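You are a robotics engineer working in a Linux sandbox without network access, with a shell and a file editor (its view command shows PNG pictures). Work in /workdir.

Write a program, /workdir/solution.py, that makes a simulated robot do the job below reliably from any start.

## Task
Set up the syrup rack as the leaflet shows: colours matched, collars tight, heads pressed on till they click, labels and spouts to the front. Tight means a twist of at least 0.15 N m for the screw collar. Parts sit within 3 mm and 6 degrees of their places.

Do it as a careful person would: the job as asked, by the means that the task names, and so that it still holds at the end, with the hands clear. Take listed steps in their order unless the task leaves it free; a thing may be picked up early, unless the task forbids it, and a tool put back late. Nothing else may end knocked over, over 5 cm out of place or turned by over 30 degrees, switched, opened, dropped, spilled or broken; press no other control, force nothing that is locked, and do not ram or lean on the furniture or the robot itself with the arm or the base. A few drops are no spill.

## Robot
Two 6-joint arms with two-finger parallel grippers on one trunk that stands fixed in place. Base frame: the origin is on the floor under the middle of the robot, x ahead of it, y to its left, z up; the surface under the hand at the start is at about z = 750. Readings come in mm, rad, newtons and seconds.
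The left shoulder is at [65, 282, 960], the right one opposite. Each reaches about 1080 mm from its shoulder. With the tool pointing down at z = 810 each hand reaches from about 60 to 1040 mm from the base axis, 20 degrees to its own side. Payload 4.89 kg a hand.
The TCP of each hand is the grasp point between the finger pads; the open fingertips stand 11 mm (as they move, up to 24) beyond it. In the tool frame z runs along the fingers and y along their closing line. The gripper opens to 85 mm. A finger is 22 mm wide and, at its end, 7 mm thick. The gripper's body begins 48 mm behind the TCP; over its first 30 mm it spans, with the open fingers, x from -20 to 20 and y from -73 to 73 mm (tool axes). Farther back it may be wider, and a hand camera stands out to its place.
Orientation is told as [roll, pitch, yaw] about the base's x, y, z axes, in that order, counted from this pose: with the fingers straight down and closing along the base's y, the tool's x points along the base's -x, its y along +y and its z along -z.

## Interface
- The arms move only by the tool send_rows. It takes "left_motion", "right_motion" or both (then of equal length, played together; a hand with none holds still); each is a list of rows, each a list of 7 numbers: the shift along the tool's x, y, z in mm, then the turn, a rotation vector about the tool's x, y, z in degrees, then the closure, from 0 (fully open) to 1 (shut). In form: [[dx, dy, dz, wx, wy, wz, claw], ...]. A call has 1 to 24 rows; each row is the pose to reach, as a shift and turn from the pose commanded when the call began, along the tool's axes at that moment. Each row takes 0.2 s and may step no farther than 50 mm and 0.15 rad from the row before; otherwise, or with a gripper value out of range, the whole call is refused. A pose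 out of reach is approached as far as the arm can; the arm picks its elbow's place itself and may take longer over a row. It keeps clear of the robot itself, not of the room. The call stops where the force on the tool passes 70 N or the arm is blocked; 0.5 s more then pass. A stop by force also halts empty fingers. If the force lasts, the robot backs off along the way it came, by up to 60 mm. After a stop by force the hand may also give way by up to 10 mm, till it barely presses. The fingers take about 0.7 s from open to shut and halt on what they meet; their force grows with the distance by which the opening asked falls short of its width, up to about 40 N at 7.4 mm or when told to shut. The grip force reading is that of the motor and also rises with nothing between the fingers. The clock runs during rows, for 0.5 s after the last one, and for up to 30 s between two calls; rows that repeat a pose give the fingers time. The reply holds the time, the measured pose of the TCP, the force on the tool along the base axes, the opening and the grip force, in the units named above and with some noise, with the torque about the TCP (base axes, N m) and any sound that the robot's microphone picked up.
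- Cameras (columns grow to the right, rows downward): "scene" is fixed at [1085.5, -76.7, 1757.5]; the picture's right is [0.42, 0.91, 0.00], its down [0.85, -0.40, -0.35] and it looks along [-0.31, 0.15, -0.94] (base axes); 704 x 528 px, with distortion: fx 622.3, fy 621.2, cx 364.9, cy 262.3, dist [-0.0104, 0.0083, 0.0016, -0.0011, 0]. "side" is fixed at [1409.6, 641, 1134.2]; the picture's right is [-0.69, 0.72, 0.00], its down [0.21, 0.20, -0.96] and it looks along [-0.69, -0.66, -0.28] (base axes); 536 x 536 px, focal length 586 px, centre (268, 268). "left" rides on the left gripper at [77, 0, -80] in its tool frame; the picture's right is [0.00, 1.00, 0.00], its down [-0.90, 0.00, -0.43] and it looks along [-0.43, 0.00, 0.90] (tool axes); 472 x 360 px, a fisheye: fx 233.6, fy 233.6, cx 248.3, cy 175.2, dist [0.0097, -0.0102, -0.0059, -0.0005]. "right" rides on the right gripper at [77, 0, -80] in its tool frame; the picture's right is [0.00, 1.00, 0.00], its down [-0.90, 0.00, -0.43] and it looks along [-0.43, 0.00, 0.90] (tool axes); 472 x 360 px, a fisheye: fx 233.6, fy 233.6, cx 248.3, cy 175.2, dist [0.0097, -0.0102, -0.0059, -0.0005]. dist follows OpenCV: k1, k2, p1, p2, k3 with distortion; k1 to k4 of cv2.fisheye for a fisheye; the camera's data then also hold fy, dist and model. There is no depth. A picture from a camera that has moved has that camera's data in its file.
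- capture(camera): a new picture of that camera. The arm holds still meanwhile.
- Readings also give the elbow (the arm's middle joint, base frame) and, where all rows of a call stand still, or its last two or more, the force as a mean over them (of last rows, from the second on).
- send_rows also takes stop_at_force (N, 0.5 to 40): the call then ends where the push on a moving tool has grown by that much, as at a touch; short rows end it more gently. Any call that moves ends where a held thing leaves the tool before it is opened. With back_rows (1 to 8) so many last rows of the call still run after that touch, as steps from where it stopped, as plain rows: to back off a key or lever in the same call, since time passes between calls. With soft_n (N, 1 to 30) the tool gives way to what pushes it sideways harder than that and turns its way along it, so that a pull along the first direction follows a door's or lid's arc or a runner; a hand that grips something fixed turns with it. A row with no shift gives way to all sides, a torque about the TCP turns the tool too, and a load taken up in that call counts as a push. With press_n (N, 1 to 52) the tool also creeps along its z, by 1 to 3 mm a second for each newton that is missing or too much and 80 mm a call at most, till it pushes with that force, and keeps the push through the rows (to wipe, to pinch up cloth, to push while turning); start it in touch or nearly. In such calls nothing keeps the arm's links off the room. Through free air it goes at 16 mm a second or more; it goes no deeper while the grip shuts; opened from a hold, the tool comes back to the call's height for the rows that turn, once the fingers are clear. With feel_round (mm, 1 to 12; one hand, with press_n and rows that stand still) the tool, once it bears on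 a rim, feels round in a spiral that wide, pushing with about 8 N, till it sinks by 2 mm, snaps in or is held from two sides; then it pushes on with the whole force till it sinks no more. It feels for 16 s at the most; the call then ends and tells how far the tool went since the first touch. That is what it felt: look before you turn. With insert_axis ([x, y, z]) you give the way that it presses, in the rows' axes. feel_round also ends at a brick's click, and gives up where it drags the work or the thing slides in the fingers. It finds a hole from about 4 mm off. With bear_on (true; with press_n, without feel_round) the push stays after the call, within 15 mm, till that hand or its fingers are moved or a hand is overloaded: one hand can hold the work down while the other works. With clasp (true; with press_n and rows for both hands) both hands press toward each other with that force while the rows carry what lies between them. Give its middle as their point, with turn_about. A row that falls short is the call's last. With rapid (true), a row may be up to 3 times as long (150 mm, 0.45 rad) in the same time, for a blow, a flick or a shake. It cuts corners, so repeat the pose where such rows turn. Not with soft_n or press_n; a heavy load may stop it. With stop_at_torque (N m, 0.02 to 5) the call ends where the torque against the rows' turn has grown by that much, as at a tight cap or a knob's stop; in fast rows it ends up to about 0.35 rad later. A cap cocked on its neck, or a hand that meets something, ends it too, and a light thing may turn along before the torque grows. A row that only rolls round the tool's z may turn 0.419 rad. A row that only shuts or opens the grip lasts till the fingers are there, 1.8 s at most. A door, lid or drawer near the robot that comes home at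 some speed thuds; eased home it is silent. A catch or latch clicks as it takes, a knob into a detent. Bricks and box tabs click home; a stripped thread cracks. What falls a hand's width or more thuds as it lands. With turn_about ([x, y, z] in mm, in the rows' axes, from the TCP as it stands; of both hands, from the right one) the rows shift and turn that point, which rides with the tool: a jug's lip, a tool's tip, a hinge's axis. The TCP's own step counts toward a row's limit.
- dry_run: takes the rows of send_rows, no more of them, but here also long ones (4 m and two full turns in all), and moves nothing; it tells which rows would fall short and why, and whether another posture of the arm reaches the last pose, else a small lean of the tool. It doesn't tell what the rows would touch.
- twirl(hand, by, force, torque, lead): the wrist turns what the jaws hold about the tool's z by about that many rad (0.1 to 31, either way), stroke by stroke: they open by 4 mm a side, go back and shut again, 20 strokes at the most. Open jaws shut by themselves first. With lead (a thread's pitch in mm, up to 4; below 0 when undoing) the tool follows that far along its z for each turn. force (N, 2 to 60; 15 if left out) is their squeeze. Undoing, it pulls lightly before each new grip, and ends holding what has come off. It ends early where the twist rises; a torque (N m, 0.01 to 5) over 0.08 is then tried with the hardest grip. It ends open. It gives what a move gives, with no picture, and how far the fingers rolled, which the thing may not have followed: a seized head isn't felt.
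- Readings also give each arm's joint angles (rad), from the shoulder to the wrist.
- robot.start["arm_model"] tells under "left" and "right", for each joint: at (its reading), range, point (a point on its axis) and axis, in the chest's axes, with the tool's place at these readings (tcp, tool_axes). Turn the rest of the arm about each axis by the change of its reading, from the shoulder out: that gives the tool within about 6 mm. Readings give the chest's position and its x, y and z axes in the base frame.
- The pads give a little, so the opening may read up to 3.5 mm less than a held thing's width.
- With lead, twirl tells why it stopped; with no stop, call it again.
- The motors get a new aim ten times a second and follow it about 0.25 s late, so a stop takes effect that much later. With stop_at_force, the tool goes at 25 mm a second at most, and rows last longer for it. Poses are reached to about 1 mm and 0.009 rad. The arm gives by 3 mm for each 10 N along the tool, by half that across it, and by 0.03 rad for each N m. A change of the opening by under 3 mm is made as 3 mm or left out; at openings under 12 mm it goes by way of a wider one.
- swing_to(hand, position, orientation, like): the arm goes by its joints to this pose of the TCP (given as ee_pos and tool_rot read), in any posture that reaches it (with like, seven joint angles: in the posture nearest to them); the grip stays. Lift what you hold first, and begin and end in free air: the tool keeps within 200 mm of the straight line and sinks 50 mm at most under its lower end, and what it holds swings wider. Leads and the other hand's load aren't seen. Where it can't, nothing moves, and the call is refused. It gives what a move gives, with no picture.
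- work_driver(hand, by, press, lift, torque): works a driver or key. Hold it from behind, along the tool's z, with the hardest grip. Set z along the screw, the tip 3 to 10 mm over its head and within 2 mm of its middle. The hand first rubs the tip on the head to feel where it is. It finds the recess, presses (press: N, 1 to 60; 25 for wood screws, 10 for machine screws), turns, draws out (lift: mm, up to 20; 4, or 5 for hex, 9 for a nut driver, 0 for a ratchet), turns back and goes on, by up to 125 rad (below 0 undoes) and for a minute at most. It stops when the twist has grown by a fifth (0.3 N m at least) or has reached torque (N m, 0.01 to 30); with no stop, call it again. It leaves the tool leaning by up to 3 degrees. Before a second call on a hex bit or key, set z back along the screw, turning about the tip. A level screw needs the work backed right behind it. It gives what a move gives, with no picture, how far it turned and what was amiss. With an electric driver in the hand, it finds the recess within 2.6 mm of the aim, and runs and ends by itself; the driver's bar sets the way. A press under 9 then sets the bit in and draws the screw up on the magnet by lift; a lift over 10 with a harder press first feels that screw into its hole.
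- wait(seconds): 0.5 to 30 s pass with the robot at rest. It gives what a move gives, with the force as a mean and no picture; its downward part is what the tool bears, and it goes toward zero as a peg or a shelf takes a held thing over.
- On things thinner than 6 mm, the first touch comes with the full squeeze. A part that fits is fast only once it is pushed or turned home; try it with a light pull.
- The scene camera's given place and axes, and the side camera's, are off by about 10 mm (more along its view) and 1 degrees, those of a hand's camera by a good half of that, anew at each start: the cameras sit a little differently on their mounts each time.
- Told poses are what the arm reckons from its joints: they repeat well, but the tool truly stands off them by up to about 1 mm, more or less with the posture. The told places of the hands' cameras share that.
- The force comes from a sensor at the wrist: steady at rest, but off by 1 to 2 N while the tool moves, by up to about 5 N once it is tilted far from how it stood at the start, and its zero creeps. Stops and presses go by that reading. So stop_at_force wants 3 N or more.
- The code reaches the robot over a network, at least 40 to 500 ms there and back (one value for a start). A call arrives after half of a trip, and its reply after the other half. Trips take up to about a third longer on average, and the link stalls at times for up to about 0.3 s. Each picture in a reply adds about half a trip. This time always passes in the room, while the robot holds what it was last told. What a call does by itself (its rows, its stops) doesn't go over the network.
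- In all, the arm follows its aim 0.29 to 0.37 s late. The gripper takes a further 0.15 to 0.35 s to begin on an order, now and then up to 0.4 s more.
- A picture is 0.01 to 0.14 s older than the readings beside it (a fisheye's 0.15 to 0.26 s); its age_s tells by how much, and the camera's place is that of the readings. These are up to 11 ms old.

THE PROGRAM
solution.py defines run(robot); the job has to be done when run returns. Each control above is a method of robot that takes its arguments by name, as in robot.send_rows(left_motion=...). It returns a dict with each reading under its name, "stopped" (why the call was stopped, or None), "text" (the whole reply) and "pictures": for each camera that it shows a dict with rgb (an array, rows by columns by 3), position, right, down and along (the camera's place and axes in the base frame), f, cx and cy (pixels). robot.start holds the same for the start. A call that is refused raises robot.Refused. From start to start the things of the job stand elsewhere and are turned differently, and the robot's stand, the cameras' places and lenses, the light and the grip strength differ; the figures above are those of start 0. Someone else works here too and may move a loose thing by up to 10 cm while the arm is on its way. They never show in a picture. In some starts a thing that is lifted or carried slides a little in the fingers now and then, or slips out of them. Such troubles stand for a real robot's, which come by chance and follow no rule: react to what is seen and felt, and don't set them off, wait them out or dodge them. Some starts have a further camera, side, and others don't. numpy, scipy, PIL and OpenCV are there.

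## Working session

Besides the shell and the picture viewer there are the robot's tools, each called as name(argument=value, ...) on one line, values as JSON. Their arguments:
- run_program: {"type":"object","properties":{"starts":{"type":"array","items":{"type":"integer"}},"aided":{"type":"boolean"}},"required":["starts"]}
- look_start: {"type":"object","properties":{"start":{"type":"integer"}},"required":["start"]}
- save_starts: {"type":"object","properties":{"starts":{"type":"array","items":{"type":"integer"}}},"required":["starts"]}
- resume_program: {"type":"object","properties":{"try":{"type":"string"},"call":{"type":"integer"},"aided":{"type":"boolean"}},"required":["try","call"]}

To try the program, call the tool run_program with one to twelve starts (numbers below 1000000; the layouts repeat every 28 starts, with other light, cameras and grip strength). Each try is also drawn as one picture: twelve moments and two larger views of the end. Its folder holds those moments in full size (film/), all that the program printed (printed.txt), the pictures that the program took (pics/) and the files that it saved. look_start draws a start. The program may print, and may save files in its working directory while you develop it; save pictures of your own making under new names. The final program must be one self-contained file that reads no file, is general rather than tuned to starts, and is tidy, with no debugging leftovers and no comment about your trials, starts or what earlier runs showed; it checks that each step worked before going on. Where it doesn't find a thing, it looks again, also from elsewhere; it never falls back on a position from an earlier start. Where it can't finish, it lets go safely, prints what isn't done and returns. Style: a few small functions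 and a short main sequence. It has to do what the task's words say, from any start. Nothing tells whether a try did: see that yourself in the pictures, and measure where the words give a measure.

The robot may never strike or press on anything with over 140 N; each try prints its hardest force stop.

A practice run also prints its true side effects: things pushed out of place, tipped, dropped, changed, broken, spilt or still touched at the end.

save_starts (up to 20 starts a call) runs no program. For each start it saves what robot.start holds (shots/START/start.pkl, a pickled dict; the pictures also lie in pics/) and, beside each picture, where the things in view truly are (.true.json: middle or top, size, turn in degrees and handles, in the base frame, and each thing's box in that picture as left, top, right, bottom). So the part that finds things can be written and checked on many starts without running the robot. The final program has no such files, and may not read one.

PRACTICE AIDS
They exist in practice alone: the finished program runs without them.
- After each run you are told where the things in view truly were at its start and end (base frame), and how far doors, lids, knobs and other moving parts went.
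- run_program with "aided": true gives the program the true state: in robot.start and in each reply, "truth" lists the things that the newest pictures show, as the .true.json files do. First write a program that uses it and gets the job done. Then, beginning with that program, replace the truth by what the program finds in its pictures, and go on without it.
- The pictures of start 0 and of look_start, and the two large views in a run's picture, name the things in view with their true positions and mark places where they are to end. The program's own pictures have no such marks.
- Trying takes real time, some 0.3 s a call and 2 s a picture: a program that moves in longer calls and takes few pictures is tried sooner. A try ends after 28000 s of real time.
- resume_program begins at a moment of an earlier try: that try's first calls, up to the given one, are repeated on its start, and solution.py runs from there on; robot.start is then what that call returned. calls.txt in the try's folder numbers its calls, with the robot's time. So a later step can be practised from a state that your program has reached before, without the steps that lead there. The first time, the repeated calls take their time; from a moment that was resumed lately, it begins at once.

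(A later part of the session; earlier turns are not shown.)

```bash
cd /workdir; cp backups/final_v7.py solution.py; cat src/10_geometry.py src/20_camera.py src/30_shapes.py src/35_body.py
```

```text
"""Sets up the syrup rack in the leaflet's order: rack, flasks, pumps, collars, heads.

The hand cameras are calibrated on the grain of the table, and each thing is found by fitting its outline to their
pictures. A thing is looked at again just before it is gripped and after it is let go, and is set in its place by
touch. A step that goes wrong raises Trouble and is begun anew from what is then seen.
"""
import itertools

import cv2
import numpy as np
from scipy.spatial.distance import cdist
from scipy.spatial.transform import Rotation

# ---------------------------------------------------------------- poses (4 x 4, mm)

X, Y, Z = np.eye(3)
inv = np.linalg.inv


def shift(x=0.0, y=0.0, z=0.0):
    pose = np.eye(4)
    pose[:3, 3] = x, y, z
    return pose


def turn(axis, degrees):
    return nudge(np.r_[0, 0, 0, np.radians(degrees) * axis])


def nudge(six):
    """The pose made of a shift and a rotation vector."""
    pose = shift(*six[:3])
    pose[:3, :3] = cv2.Rodrigues(np.array(six[3:], float))[0]
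    return pose


def six_of(pose):
    return np.r_[pose[:3, 3], Rotation.from_matrix(pose[:3, :3]).as_rotvec()]


def apply(pose, points):
    return points @ np.swapaxes(pose[..., :3, :3], -1, -2) + pose[..., None, :3, 3]


def length(vectors):
    return np.linalg.norm(vectors, axis=-1)


def unit(vectors):
    return vectors / np.maximum(length(vectors), 1e-9)[..., None]


def dot(a, b):
    return (a * b).sum(-1)


def tilt_of(pose):
    return np.degrees(np.arccos(np.clip(pose[2, 2], -1, 1)))


def heading_of(pose):
    return np.degrees(np.arctan2(pose[1, 0], pose[0, 0]))


def grid(*axes):
    return np.stack(np.meshgrid(*axes, indexing="ij"), -1).reshape(-1, len(axes)).astype(float)


def circle(step):
    return range(0, 360, step)


DOWN = turn(Y, 180)
TABLE = 750.0

# ---------------------------------------------------------------- pictures

# Ranges of log red/green, log green/blue and log brightness, each less that of the table's wood in the shade.
# A second range is the same colour in direct sunlight, or where it mirrors the sky.
TINTS = {
    "wood": [((-0.08, 0.10), (-0.12, 0.2), (-0.8, 1.2))],
    "cream": [((-0.19, 0.0), (-0.43, -0.25), (-0.25, 2)), ((-0.1, 0.01), (-0.3, -0.13), (0.25, 2))],
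    "orange": [((0.16, 0.5), (-0.02, 0.6), (-1.0, 1.2)), ((0.15, 0.22), (-0.25, 0.0), (-1.0, 1.2))],
    "green": [((-1.3, -0.38), (-0.45, 0.05), (-1.0, 1.2))],
    "dark": [((-0.34, -0.04), (-0.72, -0.33), (-4, -0.4)), ((-0.17, 0.02), (-0.48, -0.22), (-4, 0.35))],
    "pale": [((-0.3, 0.0), (-0.64, -0.3), (-0.25, 2))],
}


class View:
    """One picture of a hand's fisheye camera; the balls are the robot, which hides a part of it."""

    def __init__(self, picture, balls, error):
        self.rgb = np.ascontiguousarray(picture["rgb"])
        self.told = shift(*picture["position"])
        self.told[:3, :3] = np.array([picture["right"], picture["down"], picture["along"]]).T
        self.focal = np.array([picture["f"], picture.get("fy", picture["f"])])
        self.middle = np.array([picture["cx"], picture["cy"]])
        self.bend = np.float32([*picture["dist"][3::-1], 1])
        self.correct(error)
        self.open = self.open_part(*balls)
        self.smooth = cv2.GaussianBlur(self.rgb.astype(np.float32), (0, 0), 0.7)
        self.burnt = np.clip((self.smooth.min(-1) - 225) / 20, 0, 1)
        red, green, blue = np.moveaxis(np.log(self.smooth + 6), -1, 0)
        hues = np.stack([red - green, green - blue, green], -1)
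        self.hues, self.tints = hues - self.wood_hue(hues), {}

    def correct(self, error):
        self.pose = self.told @ nudge(error)
        self.eye = self.pose[:3, 3]

    def project(self, points):
        x, y, z = np.moveaxis(((points - self.eye) @ self.pose[:3, :3]).astype(np.float32), -1, 0)
        off = np.maximum(np.hypot(x, y), 1e-6)
        angle = np.minimum(np.arctan2(off, z), 1.4)
        gain = angle * np.polyval(self.bend, angle * angle) / off
        return np.stack([x * gain, y * gain], -1) * self.focal + self.middle

    def sample(self, image, pixels):
        flat = np.asarray(pixels, np.float32).reshape(-1, 2)
        padded = np.pad(flat, ((0, 512 - len(flat) % 512), (0, 0))).reshape(-1, 512, 2)
        values = cv2.remap(image, padded, None, cv2.INTER_LINEAR, borderMode=cv2.BORDER_REPLICATE)
        return values.reshape(-1, *image.shape[2:])[:len(flat)].reshape(*pixels.shape[:-1], *image.shape[2:])

    def open_part(self, middles, radii):
        rows, columns = self.rgb.shape[:2]
        mask = np.zeros((rows, columns), np.uint8)
        cv2.circle(mask, self.middle.astype(int), int(self.focal[0]), 1, -1)
        ranges = length(middles - self.eye)
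        for pixel, radius, away in zip(self.project(middles), radii, ranges):
            if away > 1.5 * radius and np.abs(pixel).max() < 2000:
                cv2.circle(mask, pixel.astype(int), int(3 + 1.1 * self.focal[0] * np.arcsin(radius / away)), 0, -1)
        return cv2.rectangle(mask, (0, 0), (columns - 1, rows - 1), 0, 6)

    def shows(self, pixels):
        return self.sample(self.open, pixels) > 0

    def pixel_size(self, points):
        return length(points - self.eye) / self.focal[0]

    def wood_hue(self, hues):
        """The colour of the table's wood in the shade, which is the yardstick for all others."""
        pixels = self.project(grid(np.arange(450, 950, 6), np.arange(-600, 600, 6), [TABLE]))
        found = self.sample(hues, pixels[self.shows(pixels)])
        found = found[(np.abs(found[:, 0] - 0.06) < 0.13) & (np.abs(found[:, 1] - 0.44) < 0.16) & (found[:, 2] > 3.6)]
        if len(found) < 30:
            return np.float32([0.06, 0.4, 4.8])
        return np.median(found[found[:, 2] < np.percentile(found[:, 2], 15) + 0.35], 0)

    def tint(self, name):
        """For each pixel, from 0 to 1, how well it goes with that colour."""
        if name not in self.tints:
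            low, high = np.moveaxis(np.float32(TINTS[name]), -1, 0)[:, :, None, None]
            beyond = np.maximum(np.maximum(low - self.hues, self.hues - high), 0) / np.float32([0.05, 0.05, 0.2])
            self.tints[name] = np.exp(-dot(beyond, beyond).min(0) / 2)
        return self.tints[name]

    def change(self, these, those, faint=False):
        """The squared difference of colours in just visible steps; a faint thing has to be brighter or yellower."""
        change = (self.sample(self.hues, these) - self.sample(self.hues, those)) / np.float32([0.04, 0.05, 0.05])
        whole, of_hue = dot(change, change), dot(change[..., :2], change[..., :2])
        shadow = faint & (change[..., 2] < 0) & (change[..., 1] < 1.5)
        return np.where(shadow, 0.02 * whole + 0.1 * of_hue, whole)

# ---------------------------------------------------------------- the things and their shapes

COLOURS = ("cream", "orange", "green")
POCKETS = dict(zip(COLOURS, (-72.0, 0.0, 72.0)))
IN_POCKET = 59  # the height of a flask's middle over that of the rack
SEATS = {"pump": 79, "collar": 65, "head": 112}  # and of the other parts over that of the flask


class Part:
    """A prism with rounded corners (a cylinder by default); without height it is a mark on a face."""

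    def __init__(self, width, depth, low, high, radius=None, at=np.eye(4), pale=False):
        self.half = np.array([width, depth, high - low]) / 2
        self.radius = width / 2 if radius is None else radius
        self.at, self.pale, self.solid = at @ shift(z=(low + high) / 2), pale, high > low

    def outline(self, step):
        """Corners of the polygon that stands for the cross-section."""
        angles = np.radians(grid(np.arange(4) * 90, np.linspace(0, 90, 7 if self.radius > 6 else 3)))
        quarter, angle = angles[:, 0] + np.pi / 4, angles.sum(1)
        corners = (np.sign(np.c_[np.cos(quarter), np.sin(quarter)]) * (self.half[:2] - self.radius)
                   + self.radius * np.c_[np.cos(angle), np.sin(angle)])
        return np.concatenate([np.linspace(a, b, int(np.ceil(length(b - a) / step - 1e-6)), endpoint=False)
                               for a, b in zip(corners, np.roll(corners, -1, 0))])

    def edges(self, step):
        """Short pieces of edge: rows of middle, run and the normals of the two faces that meet there."""
        corners = np.pad(self.outline(step), ((0, 0), (0, 1)))
        runs = np.roll(corners, -1, 0) - corners
        sides, ups, top = unit(np.cross(runs, Z)), np.tile(Z, (len(runs), 1)), self.half[2]
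        pieces = [(corners + runs / 2 + top * Z, runs, sides, ups)]
        if self.solid:
            count = int(np.ceil(2 * top / step))
            pieces.append((corners + runs / 2 - top * Z, runs, sides, -ups))
            pieces += [(corners + top * ((2 * k + 1) / count - 1) * Z, ups * 2 * top / count, sides, np.roll(sides, 1, 0))
                       for k in range(count)]
        rows = np.concatenate([np.stack(piece, 1) for piece in pieces])
        rows = rows[dot(rows[:, 2], rows[:, 3]) < 0.9999] @ self.at[:3, :3].T
        rows[:, 0] += self.at[:3, 3]
        return rows

    def balls(self):
        """Balls (x, y, z, radius) that roughly fill the part."""
        radius = max(self.half.min(), 4)
        spans = np.maximum(self.half - radius, 0)
        middles = grid(*[np.linspace(-span, span, 1 + int(np.ceil(span / radius))) for span in spans])
        return np.c_[apply(self.at, middles), np.full(len(middles), radius)]

    def gap(self, points):
        """Signed distance from points in the part's own frame."""
        over = np.abs(points) - self.half
        flat = over[..., :2] + self.radius
        side = length(np.maximum(flat, 0)) + np.minimum(flat.max(-1), 0) - self.radius
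        return np.hypot(np.maximum(side, 0), np.maximum(over[..., 2], 0)) + np.minimum(np.maximum(side, over[..., 2]), 0)


class Shape:
    """Parts, with heights on the axis at which the thing shows its colour, and a radius (mm) that lies outside it there."""

    def __init__(self, step, cores, girth, *parts):
        self.cores, self.girth = np.outer(cores, Z), girth
        self.solids = [part for part in parts if part.solid]
        edges = [part.edges(step) for part in parts]
        self.edges = np.concatenate(edges)
        counts = [len(rows) for rows in edges]
        self.marks = np.repeat([not part.solid for part in parts], counts)
        self.pale = np.repeat([part.pale for part in parts], counts)
        self.size = length(self.edges[:, 0]).max()
        self.balls = np.concatenate([part.balls() for part in self.solids])

    def outline(self, poses, eye, every=1):
        """The pieces of edge that the eye has in outline: which pose, which piece, place, outward way, length."""
        middles, _, sides, ups = np.moveaxis(self.edges, 1, 0)
        eyes = ((eye - poses[:, :3, 3])[:, None] @ poses[:, :3, :3])[:, 0]
        first, second = eyes @ sides.T - dot(middles, sides), eyes @ ups.T - dot(middles, ups)
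        shown = np.where(self.marks, second > 0.35 * length(eyes)[:, None], first * second < 0)
        which, piece = (indices[::every] for indices in np.nonzero(shown))
        across = np.cross(self.edges[piece, 1], unit(eyes[which] - middles[piece]))
        outward = unit(across) * np.sign(dot(across, np.where(self.marks[:, None], -sides, sides + ups)[piece]))[:, None]
        turned = np.stack([middles[piece], outward], 1) @ np.swapaxes(poses[which, :3, :3], 1, 2)
        return which, piece, turned[:, 0] + poses[which, :3, 3], turned[:, 1], length(across)


SHAPES = {
    "rack": Shape(12, [10], 70, Part(229, 85, -17.5, 18, 5),
                  *[Part(52.5, 52.5, 18, 18, 1, shift(x)) for x in POCKETS.values()]),
    "flask": Shape(9, [-42, 42], 42, Part(49.5, 49.5, -68.7, 41.5, 6), Part(25.5, 25.5, 41.5, 69), Part(18.3, 18.3, 69, 69)),
    "pump": Shape(5, [0], 16, Part(7, 7, 9.5, 32), Part(15.5, 15.5, -8, 9.5), Part(26, 26, -10, -8, pale=True),
                  Part(15.5, 15.5, -49, -10, pale=True), Part(5, 5, -128, -49, pale=True)),
    "collar": Shape(5, [0], 25, Part(34.3, 34.3, -10, 9.5), Part(16.4, 16.4, 9.5, 9.5)),
    "head": Shape(4, [7], 18, Part(24.5, 24.5, 4, 12), Part(18, 18, -12.5, 4), Part(6.5, 29, 6, 12, 1, shift(y=-25)),
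                  Part(7, 7, 12.5, 12.5, at=DOWN)),
    "board": Shape(16, [0], 170, Part(250, 230, -6, 0, 12), Part(41, 210, 119, 122, 3, shift(-85)),
                   *[Part(30, 5, 0, 119, 1, shift(-85, y)) for y in (-101, 101)]),
    "leaflet": Shape(30, [0], 260, Part(300, 420, -3, 0, 1, turn(Y, 60))),
}


class Thing:
    def __init__(self, kind, colour, pose=None):
        self.kind, self.colour, self.shape, self.pose = kind, colour, SHAPES[kind], pose
        self.sure = self.vouched = self.fell = False  # seen there; seen there again after a doubt; dropped since
        self.home = self.fast = False  # in its place in the rack; screwed or snapped on
        self.faces_known = kind not in ("flask", "rack")
        self.faint = (kind, colour) == ("head", "cream")  # shows less against the board than its own shadow does
        self.missed_at, self.failed_grips = [], []  # places where it proved not to be; poses of the tool that didn't get it
        self.stuck_in = []  # poses from which it could not be brought to its place

    def __str__(self):
        return self.kind if self.colour in ("pale", "dark") else f"{self.colour} {self.kind}"

    @property
    def place(self):
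        return self.pose[:3, 3]

    @property
    def attitude(self):
        return shift(*-self.place) @ self.pose

    def at(self, pose):
        return Thing(self.kind, self.colour, pose)

    def is_at(self, pose):
        return self.pose is not None and length(pose[:3, 3] - self.place) < 4

    def gap(self, points):
        """The distance from each point to the thing; exact only near by."""
        gaps = length(points - self.place) - self.shape.size
        near = gaps < 90
        if near.any():
            gaps[near] = np.min([part.gap(apply(inv(self.pose @ part.at), points[near])) for part in self.shape.solids], 0)
        return gaps

    def hides(self, points, eye):
        """Which points lie behind this thing, seen from the eye."""
        hidden = np.zeros(len(points), bool)
        for part in self.shape.solids:
            into = inv(self.pose @ part.at)
            starts, half = apply(into, points), part.half - [0.3 * part.radius + 0.2] * np.array([1, 1, 0]) - 0.2
            ways = apply(into, eye[None]) - starts + 1e-9
            a, b = (-half - starts) / ways, (half - starts) / ways
            hidden |= np.maximum(np.minimum(a, b).max(1), 0) < np.minimum(np.maximum(a, b).min(1), 1)
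        return hidden

# ---------------------------------------------------------------- the arms' joints and bulk

SIDES = {"right": np.array([1, 1, 1]), "left": np.array([1, -1, 1])}  # the left arm is the right one's mirror image
ARM_BASE = np.array([60, -420, 960])
UPPER_ARM, FOREARM, WRIST_ASIDE, WRIST, TOOL = 425, 392, 134, 100, 242
# The first joint is kept from swinging across to where the other hand waits.
JOINT_RANGE = np.array([(-2.8, 0.9), (-1.5, 1.85), (0.16, 2.7), (-1.05, 4.6), (0.4, 2.75), (-2.95, 2.95)])


def outward_and_aside(heading):
    cos, sin = np.cos(heading), np.sin(heading)
    return cos * X + sin * Y, cos * Y - sin * X


def forward(side, joints):
    """The tool's pose, and a chain of points from the elbow to the wrist."""
    heading, shoulder, elbow, first, second, roll = np.moveaxis(joints[..., None], -2, 0)
    out, aside = outward_and_aside(heading)
    bend = ARM_BASE + UPPER_ARM * (np.sin(shoulder) * out + np.cos(shoulder) * Z)
    end = bend + FOREARM * (np.sin(shoulder + elbow) * out + np.cos(shoulder + elbow) * Z)
    link = np.cos(shoulder + elbow - first) * out - np.sin(shoulder + elbow - first) * Z
    wrist = end + WRIST_ASIDE * aside + WRIST * link
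    z = np.cos(second) * aside + np.sin(second) * np.cross(aside, link)
    x = -np.cos(roll) * link - np.sin(roll) * np.cross(z, link)
    x, z, place = (vector * SIDES[side] for vector in (x, z, wrist + TOOL * z))
    pose = np.tile(np.eye(4), (*joints.shape[:-1], 1, 1))
    pose[..., :3, :] = np.stack([x, np.cross(z, x), z, place], -1)
    chain = [bend + share * (end - bend) for share in np.linspace(0, 1, 7)]
    chain += [end + WRIST_ASIDE / 2 * aside, end + WRIST_ASIDE * aside, wrist]
    return pose, np.stack(chain, -2) * SIDES[side]


def backward(side, pose):
    """The joint angles for a pose of the tool, elbow up; nan where it is out of reach."""
    x, _, z, place = np.moveaxis(pose[..., :3, :] * SIDES[side][:, None], -1, 0)
    wrist = place - TOOL * z - ARM_BASE
    with np.errstate(invalid="ignore"):
        heading = np.arctan2(wrist[..., 1], wrist[..., 0]) - np.arcsin(WRIST_ASIDE / length(wrist[..., :2]))
        out, aside = outward_and_aside(heading[..., None])
        link = unit(np.cross(z, aside))
        end = wrist - WRIST * link - WRIST_ASIDE * aside
        elbow = np.arccos((dot(end, end) - UPPER_ARM ** 2 - FOREARM ** 2) / (2 * UPPER_ARM * FOREARM))
    shoulder = (np.arctan2(dot(end, out), end[..., 2])
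                - np.arctan2(FOREARM * np.sin(elbow), UPPER_ARM + FOREARM * np.cos(elbow)))
    first = shoulder + elbow - np.arctan2(-link[..., 2], dot(link, out))
    roll = np.arctan2(dot(np.cross(x, link), z), -dot(link, x))
    return np.stack([heading, shoulder, elbow, first, np.arccos(np.clip(dot(z, aside), -1, 1)), roll], -1)


def joint_room(joints):
    """How far (rad) the nearest joint is from the end of its range; negative where the pose can't be had."""
    return np.nan_to_num(np.minimum(joints - JOINT_RANGE[:, 0], JOINT_RANGE[:, 1] - joints).min(-1), nan=-1)


def finger_balls(opening):
    """Balls (x, y, z, radius in the tool's frame) that fill the fingers and their links."""
    half = opening / 2
    tip = np.sqrt(57.5 ** 2 - (half - 5.7) ** 2) - 33
    balls = [(x, half + 4, tip - back, 4) for x in (-7, 0, 7) for back in (4, 11, 18, 25, 32)]
    for x in (-6, 6):
        balls += [(x, half + 9, tip - 43, 9), (x, half + 21, tip - 51, 10), (x, half / 2 + 40, tip / 2 - 62, 13),
                  (x * 1.5, half / 2 + 11, tip / 2 - 58, 11), (x, 55 + half / 8, -64 - half / 2, 15)]
    return np.concatenate([balls, np.array(balls) * [1, -1, 1, 1]])


PALM_BALLS = np.array([(0, y, -68, 20) for y in (-24, 0, 24)] + [(0, 0, z, 44) for z in (-115, -145, -175, -205)]
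                      + [(-44, y, z, 15) for y in (-8, 8) for z in (-94, -110)])
CAMERA_BALLS = np.array([(77, -14, -90, 26), (77, 14, -90, 26), (50, 0, -112, 26)])


def body_balls(side, joints, opening, extra=CAMERA_BALLS):
    """Middles and radii of balls that fill the arm from the elbow on."""
    pose, chain = forward(side, joints)
    hand = np.concatenate([finger_balls(opening), PALM_BALLS, extra])
    return np.concatenate([apply(pose, hand[:, :3]), chain], -2), np.r_[hand[:, 3], np.full(chain.shape[-2], 62)]


def tool_pose(side, reply):
    pose = shift(*reply[side + "_ee_pos"])
    pose[:3, :3] = Rotation.from_euler("xyz", reply[side + "_tool_rot"]).as_matrix()
    return pose @ DOWN


def robot_balls(reply):
    both = [body_balls(side, backward(side, tool_pose(side, reply)), reply[side + "_gripper_width"]) for side in SIDES]
    return [np.concatenate(column) for column in zip(*both)]
```

```bash
cd /workdir; cat src/40_calibration.py src/45_finding.py src/50_scene.py
```

```text
# ---------------------------------------------------------------- calibration on the grain of the table top

CELL = 1.5
MAP_X, MAP_Y = np.arange(380, 1040, CELL), np.arange(-750, 750, CELL)
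MAP = grid(MAP_X, MAP_Y, [TABLE]).reshape(len(MAP_X), len(MAP_Y), 3)


def grain_map(view):
    """The view's fine pattern laid out on the table's plane, and where that is bare wood seen from near by."""
    pixels = view.project(MAP)
    grain = np.log(view.sample(view.rgb[..., 1].astype(np.float32), pixels) + 10)
    grain = cv2.GaussianBlur(grain, (0, 0), 1.2) - cv2.GaussianBlur(grain, (0, 0), 5)
    grain /= np.sqrt(cv2.GaussianBlur(grain * grain, (0, 0), 5) + 1e-4)
    good = view.shows(pixels) & (view.pixel_size(MAP) < 2.65) & (view.sample(view.tint("wood"), pixels) > 0.1)
    return grain, cv2.erode(good.astype(np.uint8), np.ones((33, 33))) > 0


def match_patch(first, second, u, v, reach, size=14):
    """How far a patch of one map lies off in the other, and the weight matrix of that; None if unsure."""
    wide = size + reach
    scores = cv2.matchTemplate(second[u - wide:u + wide + 1, v - wide:v + wide + 1],
                               first[u - size:u + size + 1, v - size:v + size + 1], cv2.TM_CCOEFF_NORMED)
    m, n = np.unravel_index(scores.argmax(), scores.shape)
    if scores[m, n] < 0.7 or min(m, n) == 0 or max(m, n) == 2 * reach:
        return None
    w = scores[m - 1:m + 2, n - 1:n + 2]
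    slope, mixed = np.array([w[2, 1] - w[0, 1], w[1, 2] - w[1, 0]]) / 2, (w[0, 2] + w[2, 0] - w[2, 2] - w[0, 0]) / 4
    bend = np.array([[2 * w[1, 1] - w[2, 1] - w[0, 1], mixed], [mixed, 2 * w[1, 1] - w[1, 2] - w[1, 0]]])
    if np.linalg.eigvalsh(bend)[0] < 0.015:
        return None
    return CELL * (np.array([m, n]) - reach + np.linalg.solve(bend, slope)), np.linalg.cholesky(bend / 0.1).T


def grain_matches(views, reach):
    """Pairs of views with the rays (in their cameras' axes) that meet the same spot of wood."""
    maps, found = [grain_map(view) for view in views], []
    spots = grid(range(40, len(MAP_X) - 40, 16), range(40, len(MAP_Y) - 40, 16)).astype(int)
    for pair in itertools.combinations(range(len(views)), 2):
        (first, good), (second, also) = maps[pair[0]], maps[pair[1]]
        for u, v in spots[(good & also)[tuple(spots.T)]]:
            match = match_patch(first, second, u, v, reach)
            if match:
                ends = MAP[u, v], MAP[u, v] + [*match[0], 0]
                found.append((pair, [(end - views[k].eye) @ views[k].pose[:3, :3] for k, end in zip(pair, ends)], match[1]))
    return [np.array(column) for column in zip(*found)]


def calibrate(views):
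    """How a hand's camera sits off its told place: the error that makes its views agree on the table's grain."""
    told = np.array([view.told for view in views])
    spread = np.r_[[8] * 3, [0.012] * 3, 0.5, [0.2] * 3 * len(views)]  # the camera, the table's height, each view

    def misfit(x):
        poses = told @ nudge(x[:6])
        eyes, ways = (poses[:, :3, 3] + x[7:].reshape(-1, 3))[pairs], (poses[pairs, :3, :3] @ rays[..., None])[..., 0]
        spots = eyes + ways * ((TABLE + x[6] - eyes[..., 2]) / ways[..., 2])[..., None]
        return (weights @ (spots[:, 0] - spots[:, 1])[:, :2, None]).ravel()

    x = np.zeros(len(spread))
    for reach, scales in ((24, (8, 4, 4, 1.5, 1.5, 1.5, 0.5, 0.5)), (8, (1.5, 1, 0.5)), (3, (0.4, 0.4, 0.4))):
        matches = grain_matches(views, reach)
        if not matches:
            break
        pairs, rays, weights = matches
        for scale in scales:
            off = misfit(x)
            slopes = np.array([misfit(x + step) - off for step in np.diag(spread * 1e-3)]).T * 1e3
            trust = np.repeat((1 + (length(off.reshape(-1, 2)) / scale) ** 2) ** -2, 2) / (2 * scale) ** 2
            x -= spread * np.linalg.solve(slopes.T @ (slopes * trust[:, None]) + np.eye(len(x)),
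                                          slopes.T @ (trust * off) + x / spread)
        for view in views:
            view.correct(x[:6])
    return x[:6]

# ---------------------------------------------------------------- finding things by their outlines

FREE = np.array([20, 20, 20, 0.4, 0.4, 0.4])  # how far a fit may shift (mm) and turn (rad) a thing, by base axis
STANDING = np.array([20, 20, 0.02, 1e-4, 1e-4, 0.4])


def hidden(points, view, things):
    return np.any([np.zeros(len(points), bool)] + [thing.hides(points, view.eye) for thing in things], 0)


def showing(thing, points, views):
    """The views that have any of these places in sight, and near enough to show the thing's shape."""
    return [view for view in views
            if (view.shows(view.project(points)) & (view.pixel_size(points) < thing.shape.girth / 6)).any()]


def own_colour(thing, view, pixels, piece):
    own = view.sample(view.tint(thing.colour), pixels)
    pale = thing.shape.pale[piece]
    if pale.any():
        own[pale] = view.sample(view.tint("pale"), pixels[pale])
    return own


def evidence(thing, poses, views, others, slack=0.0, every=1):
    """For each pose: how much of the thing's outline the views show, to within the slack (mm), and how much they could."""
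    total, weight = np.zeros(len(poses)), np.full(len(poses), 0.3 * thing.shape.size)
    for view in showing(thing, apply(poses[::50], thing.shape.edges[::7, 0]).reshape(-1, 3), views):
        which, piece, points, outward, spans = thing.shape.outline(poses, view.eye, every)
        if len(poses) == 1:
            clear = ~hidden(points, view, [thing.at(poses[0])] + others)
        else:
            clear = ~hidden(poses[:, :3, 3], view, others)[which]
        size = view.pixel_size(points)
        step = outward * np.maximum(slack, 1.5 * size)[:, None]
        inner, outer = view.project(points - step), view.project(points + step)
        counts = every * spans / np.maximum(size, 1) ** 2 * (clear & view.shows(inner) & view.shows(outer))
        middle, along = (inner + outer) / 2, (inner - outer)[:, ::-1] * [0.5, -0.5]
        own, across = own_colour(thing, view, inner, piece), view.change(inner, outer, thing.faint)
        plain = across / (1 + across + 2 * view.change(middle + along, middle - along))
        blind = own * (1 - plain) * view.sample(view.burnt, inner) * view.sample(view.burnt, outer)
        total += np.bincount(which, counts * own * plain, len(poses))
        weight += np.bincount(which, counts * (1 - 0.7 * blind), len(poses))
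    return total, weight


def rate(things, views, others):
    """From 0 to 1: how well the views show these things where they are taken to be."""
    total, weight = np.sum([evidence(thing, thing.pose[None], views, [*others, *[o for o in things if o is not thing]])
                            for thing in things], (0, 2))
    return total / weight


def find_edges(thing, view, others, reach):
    """For the pieces of the outline: place, outward way, how far out (mm) the picture has an edge, and weight."""
    _, piece, points, outward, spans = thing.shape.outline(thing.pose[None], view.eye)
    pixels, size = view.project(points), view.pixel_size(points)
    keep = view.shows(pixels) & ~hidden(points, view, others)
    piece, points, outward, spans, pixels, size = (a[keep] for a in (piece, points, outward, spans, pixels, size))
    reach = np.hypot(reach / size, 1.0)[:, None]
    steps = np.arange(-(np.ceil(4 * reach.max(initial=1)) + 5), np.ceil(4 * reach.max(initial=1)) + 6) / 2
    lines = pixels[:, None] + steps[:, None] * (view.project(points + outward * size[:, None]) - pixels)[:, None]
    colours, own = view.sample(view.smooth, lines), own_colour(thing, view, lines, piece)
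    change = colours[:, 5:-3] - colours[:, 3:-5]
    sharp = length(change - 0.5 * change.mean(-1, keepdims=True))
    contrast = sharp / (20 + colours[:, 4:-4].mean(-1))
    peaks = (sharp >= np.roll(sharp, 1, 1)) & (sharp > np.roll(sharp, -1, 1))
    peaks[:, [0, -1]] = False
    merit = peaks * contrast / (contrast + 0.08) * (0.15 + own[:, :-8]) * (1 - 0.4 * own[:, 8:])
    best = np.clip((merit * np.exp(-(steps[4:-4] / reach) ** 2 / 2)).argmax(1), 1, len(steps) - 10)
    rows = np.arange(len(points))
    before, at, after = (sharp[rows, best + k] for k in (-1, 0, 1))
    offsets = steps[4:-4][best] + np.clip((after - before) / (4 * np.maximum(2 * at - before - after, 1e-6)), -0.25, 0.25)
    return points, outward, offsets * size, size, merit[rows, best] * spans / size


def fit(thing, pose, views, others, freedom, reach=4.0, axes=np.eye(3), riders=()):
    """The pose near the given one at which the outline, with that of its riders, lies best on the pictures' edges."""
    views = showing(thing, apply(pose, thing.shape.edges[::7, 0]), views)
    moved, centre, both, motion = np.zeros(6), shift(*pose[:3, 3]), np.kron(np.eye(2), axes), np.eye(4)
    for share in (1, 1, 0.7, 0.5, 0.3, 0.2, 0.1, 0.1) if views else ():
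        group = [member.at(motion @ member.pose) for member in (thing.at(pose), *riders)]
        points, outward, offsets, size, weights = map(np.concatenate, zip(*[
            find_edges(member, view, group + others, reach * share) for view in views for member in group]))
        slopes = np.c_[outward, np.cross(points - group[0].place, outward)] @ both * freedom
        doubt, step = np.hypot(0.6 * size, reach * share / 2), np.zeros(6)
        for _ in range(4):
            trust = 0.2 * weights / (doubt ** 2 + (offsets - slopes @ step) ** 2)
            step = np.linalg.solve(slopes.T @ (slopes * trust[:, None]) + np.eye(6),
                                   slopes.T @ (trust * offsets) - moved / freedom)
        moved += step * freedom
        motion = centre @ nudge(both @ moved) @ inv(centre)
    return motion @ pose


def stands_out(thing, points, views, others):
    """In what share of the views that see them these points have the thing's colour, and other colours around."""
    total, count = np.zeros(len(points)), np.full(len(points), 0.3)
    ring = np.array([turn(Z, angle)[:2, 0] for angle in circle(60)])
    for view in views:
        pixels = view.project(points)
        seen = np.flatnonzero(view.shows(pixels))
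        seen = seen[~hidden(points[seen], view, others)]
        around = pixels[seen, None] + ring * (thing.shape.girth / view.pixel_size(points[seen]))[:, None, None]
        change = view.change(pixels[seen, None], around, thing.faint)
        total[seen] += view.sample(view.tint(thing.colour), pixels[seen]) * (change / (3 + change)).mean(1)
        count[seen] += 1
    return total / count


def in_pocket(pose, rack):
    places = apply(rack.pose, grid(list(POCKETS.values()), [0], [IN_POCKET]))
    return rack.kind == "rack" and length(places - pose[:3, 3]).min() < 6


def has_room(thing, pose, others):
    """Whether the thing could be there: not inside anything else, nor where the fingers have felt nothing."""
    others = [other for other in others if not in_pocket(pose, other)]
    points = apply(pose, thing.shape.edges[:, 0])
    inside = np.any([points[:, 2] < TABLE - 6] + [other.gap(points) < -1 for other in others], 0)
    spine = apply(pose, np.outer(np.linspace(-0.5, 0.5, 5), np.ptp(thing.shape.cores, axis=0)))
    return (inside.mean() < 0.1 and all(length(pose[:3, 3] - place) > 10 for place in thing.missed_at)
            and all(other.gap(spine).min() > 0.3 * thing.shape.girth for other in others))


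def spread_out(poses, scores, apart, count):
    """Indices of the best poses, no two of them alike."""
    chosen = []
    for k in np.argsort(-scores)[:600]:
        if len(chosen) < count and all(length(poses[k, :3, 3] - poses[j, :3, 3]) > apart
                                       or length(poses[k, :3, 2] - poses[j, :3, 2]) > 0.6 for j in chosen):
            chosen.append(k)
    return chosen


def candidates(thing, rests, spots, views, others, step):
    """Out of each way of resting at each spot (x, y, height of the support), the poses that best have the thing's colour."""
    cores = apply(rests, thing.shape.cores)[:, 0]
    heights, level = np.unique(np.round(cores[:, 2] / step) * step, return_inverse=True)
    shares = np.array([stands_out(thing, spots + height * Z, views, others) for height in heights])[level]
    rest, spot = np.unravel_index(np.argsort(-shares, axis=None)[:40000 * len(thing.shape.cores)], shares.shape)
    poses, shares = rests[rest], shares[rest, spot]
    poses[:, :3, 3] += spots[spot] - cores[rest] * (X + Y)
    for core in thing.shape.cores[1:]:
        shares = np.minimum(shares, stands_out(thing, apply(poses, core[None])[:, 0], views, others))
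    return poses[np.argsort(-shares)[:min(40000, (shares >= 0.25 * shares.max()).sum())]]


def rough_ratings(thing, poses, views, others, step):
    return np.concatenate([np.divide(*evidence(thing, some, views, others, 0.7 * step, 3))
                           for some in np.array_split(poses, len(poses) // 2000 + 1)])


def search(thing, rests, spots, views, others, step, freedom):
    """The best pose and its rating: a sample of the candidates shows where to try them all, and the best are fitted."""
    poses = candidates(thing, rests, spots, views, others, step)
    sample = poses[::7]
    promising = sample[spread_out(sample, rough_ratings(thing, sample, views, others, step), 1.5 * step, 30), :3, 3]
    poses = poses[np.argsort(cdist(poses[:, :3, 3], promising).min(1))[:5000]]
    scores = rough_ratings(thing, poses, views, others, step)
    leans = poses[:, 2, 2].round(1)
    chosen = {*spread_out(poses, scores, 1.5 * step, 5), *[np.argmax(scores * (leans == lean)) for lean in set(leans)]}
    fits = [fit(thing, poses[k], views, others, freedom, step) for k in chosen]
    ratings = [rate([thing.at(pose)], views, others) * has_room(thing, pose, others) for pose in fits]
    return fits[np.argmax(ratings)], max(ratings)


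def resting(shape, turns):
    """Those turns, each lifted so that the shape just touches the level zero."""
    return np.array([shift(z=-apply(pose, shape.edges[:, 0])[:, 2].min()) @ pose for pose in turns])


def label_sign(view, pose, others):
    """How surely (1) or surely not (-1) the front face of a flask at this pose bears two lines of print on paper."""
    across, shifts, heights = np.arange(-10, 11, 4), np.arange(-4, 5, 2), [17, 9, 2, -4, -12]
    points = apply(pose, grid(across, [-25.2], shifts, heights) @ [X, Y, Z, Z])
    pixels = view.project(points).reshape(6, 5, 5, 2)
    above, first, between, second, below = view.sample(view.hues, pixels)[..., 2].mean(0).T
    lines = np.min([above - first, 2 * (between - first), below - second], 0).max()
    paper = view.sample(view.tint("pale"), pixels).mean((0, 1)).min()
    return np.clip(min(lines / 0.018, paper / 0.3) - 1, -1, 1) * face_on(view, pose, points, others)


def plates_sign(view, pose, others):
    """How surely (1) or surely not (-1) the front of a rack at this pose bears the coloured name plates."""
    points = [apply(pose, grid(POCKETS[colour] + np.arange(-20, 21, 10), [-43], [-5, 5])) for colour in ("orange", "green")]
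    orange, green = (view.sample(view.hues, view.project(some))[:, 0].mean() for some in points)
    return np.clip((orange - green) / 0.2 - 1, -1, 1) * face_on(view, pose, np.concatenate(points), others)


def face_on(view, pose, points, others):
    """From 0 to 1: how well the view shows these points of a front face."""
    if not view.shows(view.project(points)).all() or hidden(points, view, others).mean() > 0.15:
        return 0.0
    facing = -dot(unit(view.eye - points.mean(0)), pose[:3, 1])
    return np.clip((facing - 0.15) / view.pixel_size(points).mean() * 7 - 0.3, 0, 1)

# ---------------------------------------------------------------- what stands where

REGION = (420, 1020), (-640, 640)
STAND_HOLES = grid([-85], [-72, 0, 72], [4])  # in the board's frame: where the tips of the pumps hang
HINT, SEEN, CLEAR, PLAIN = 0.2, 0.33, 0.47, 0.6  # rising ratings: worth a look, seen, clearly the thing, no better pose
MAT = 6  # the height of the draining boards
GROUND = grid(*[np.arange(*span, 5) for span in REGION], [TABLE]).reshape(np.ptp(REGION[0]) // 5, -1, 3)


def turns(headings, tilts=(0,), rolls=(0,)):
    return [turn(Z, a) @ turn(Y, b) @ turn(Z, c) for a, b, c in itertools.product(headings, tilts, rolls)]


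STANDS = {"leaflet": turns(range(-30, 31, 6)), "board": turns(range(-30, 31, 6)), "rack": turns(range(0, 180, 8)),
          "flask": turns(range(0, 90, 15)), "pump": turns([0]), "collar": turns([0]), "head": turns(circle(15))}
FALLEN = {"flask": turns(circle(15), (90, 72), (0, 45)) + turns(circle(20), (15, 35, 55), (0, 45)),
          "pump": turns(circle(4), [85]), "collar": turns([0]) + turns(circle(15), [90]),
          "head": turns(circle(15), (0, 180)) + turns(circle(15), [84], (13, 167)) + turns(circle(15), [31], [90])}
SMALL = ("pump", "collar", "head")
NEARLY_UPRIGHT = {"rack": 2, "flask": 4, "collar": 10, "head": 10}
STEPS = {"leaflet": 20, "board": 14, "rack": 10, "flask": 10, "pump": 3, "collar": 4, "head": 3.5}


def upright(thing):
    return tilt_of(thing.pose) < 3


class Scene:
    def __init__(self):
        self.leaflet, self.board, self.rack = Thing("leaflet", "pale"), Thing("board", "pale"), Thing("rack", "dark")
        self.flasks, self.pumps, self.heads = ({colour: Thing(kind, colour) for colour in COLOURS[::-1]}
                                               for kind in ("flask", "pump", "head"))
        self.collars = {colour: Thing("collar", "dark") for colour in COLOURS[::-1]}
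        self.things = [self.leaflet, self.board, self.rack]
        for group in (self.flasks, self.pumps, self.collars, self.heads):
            self.things += group.values()
        self.room = None

    def besides(self, *these):
        return [thing for thing in self.things if thing.pose is not None and thing not in these]

    def stack(self, colour):
        """What has been put together in that colour's pocket, from the flask up."""
        return [group[colour] for group in (self.flasks, self.pumps, self.collars, self.heads) if group[colour].home]

    def riders(self):
        return [part for colour in COLOURS for part in self.stack(colour)]

    def searches(self, thing, anywhere):
        """Where and how the thing may rest, the likelier ways first: turns, spots and the freedom of a fit."""
        step, stands = STEPS[thing.kind], STANDS[thing.kind]
        table = grid(*[np.arange(*span, step) for span in REGION], [TABLE])
        if thing.kind not in SMALL:
            yield stands, table, FREE if thing.kind == "flask" else STANDING
        elif self.board.pose is not None:
            spots = STAND_HOLES if thing.kind == "pump" else grid(np.arange(-60, 126, step), np.arange(-115, 116, step), [0])
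            yield stands, apply(self.board.pose, spots), STANDING
        if thing.kind == "flask" or (thing.kind in SMALL and anywhere):
            yield FALLEN[thing.kind], table + MAT / 2 * Z * (thing.kind in SMALL), FREE

    def locate(self, thing, views, anywhere=False, near=None, avoid=()):
        """The pose at which the views show the thing best, and how well."""
        carried = self.riders() if thing is self.rack else []
        others, best, rating = self.besides(thing, *carried), None, 0
        if thing.pose is not None and not avoid:
            best = fit(thing, thing.pose, views, others + carried, STANDING if upright(thing) and not thing.fell else FREE)
            rating = rate([thing.at(best)], views, others + carried)
        for ways, spots, freedom in self.searches(thing, anywhere):
            for place in avoid:
                spots = spots[length((spots - place)[:, :2]) > 30]
            if near is not None:
                spots = spots[length((spots - near)[:, :2]) < 35 + thing.shape.girth]
            if len(spots) and (rating < PLAIN or thing.fell):
                pose, merit = search(thing, resting(thing.shape, ways), spots, views, others, STEPS[thing.kind], freedom)
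                merit *= 0.65 if thing.kind in SMALL and anywhere and self.other_thing_at(pose[:3, 3]) else 1
                best, rating = (pose, merit) if merit > rating + 0.02 else (best, rating)
        return best, rating

    def adopt(self, thing, pose, views):
        """Takes the thing to be there from now on; what stands nearly upright on the table is set quite so."""
        carried = self.riders() if thing is self.rack else []
        stand = resting(thing.shape, turns([heading_of(pose)]))[0]
        foot = pose[2, 3] - stand[2, 3]
        if tilt_of(pose) < NEARLY_UPRIGHT.get(thing.kind, -1) and foot < TABLE + 14:
            support = TABLE + MAT * (foot > TABLE + MAT / 2)
            pose = fit(thing, shift(*pose[:2, 3], support) @ stand, views, self.besides(thing), STANDING)
        if carried and dot(pose[:3, 0], thing.pose[:3, 0]) < 0:
            pose = pose @ turn(Z, 180)
        for part in carried:
            part.pose = pose @ inv(thing.pose) @ part.pose
        thing.vouched = thing.is_at(pose)
        thing.pose, thing.sure, thing.fell = pose, True, False
        thing.faces_known = bool(carried) or thing.kind not in ("flask", "rack")

    def find(self, thing, views):
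        pose, rating = self.locate(thing, views)
        if rating > SEEN:
            self.adopt(thing, pose, views)
            thing.sure = rating > CLEAR
        return rating

    def find_front(self, thing, views):
        """Turns the pose of a flask or the rack so that its front is the side with the label or the name plates."""
        sign, poses = (label_sign, turns(circle(90))) if thing.kind == "flask" else (plates_sign, turns(circle(180)))
        votes = [sum(sign(view, thing.pose @ pose, self.besides(thing)) for view in views) for pose in poses]
        thing.pose = thing.pose @ poses[np.argmax(votes)]
        thing.faces_known = max(votes) - sorted(votes)[-2] > 0.6 and max(votes) > -0.3

    def map_room(self, views):
        """For each spot of the table, how far it is to anything but bare wood and the things that are known."""
        spots = GROUND.reshape(-1, 3)
        wood, count = np.zeros(len(spots)), np.zeros(len(spots))
        for view in views:
            pixels = view.project(spots)
            seen = view.shows(pixels) & (view.pixel_size(spots) < 3) & ~hidden(spots + 2 * Z, view, self.besides())
            wood, count = wood + seen * view.sample(view.tint("wood"), pixels), count + seen
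        under = np.any([thing.gap(spots + 10 * Z) < 8 for thing in (self.rack, *self.flasks.values())
                        if thing.pose is not None and thing.place[2] < TABLE + 60], 0)
        bare = ((wood > 0.3 * count) | under).reshape(GROUND.shape[:2]).astype(np.uint8)
        bare = cv2.morphologyEx(bare, cv2.MORPH_CLOSE, np.ones((3, 3)))
        self.room = 5 * cv2.distanceTransform(np.pad(bare, 1), cv2.DIST_L2, 5)[1:-1, 1:-1]

    def other_thing_at(self, place):
        """Whether something that has no part in the job stood at this place from the start."""
        return self.room_at(place) == 0 and (self.board.pose is None or self.board.gap(place[None])[0] > 25)

    def room_at(self, points):
        cells = np.clip(np.round((points - GROUND[0, 0])[..., :2] / 5).astype(int), 0, np.array(self.room.shape) - 1)
        return self.room[cells[..., 0], cells[..., 1]]
```

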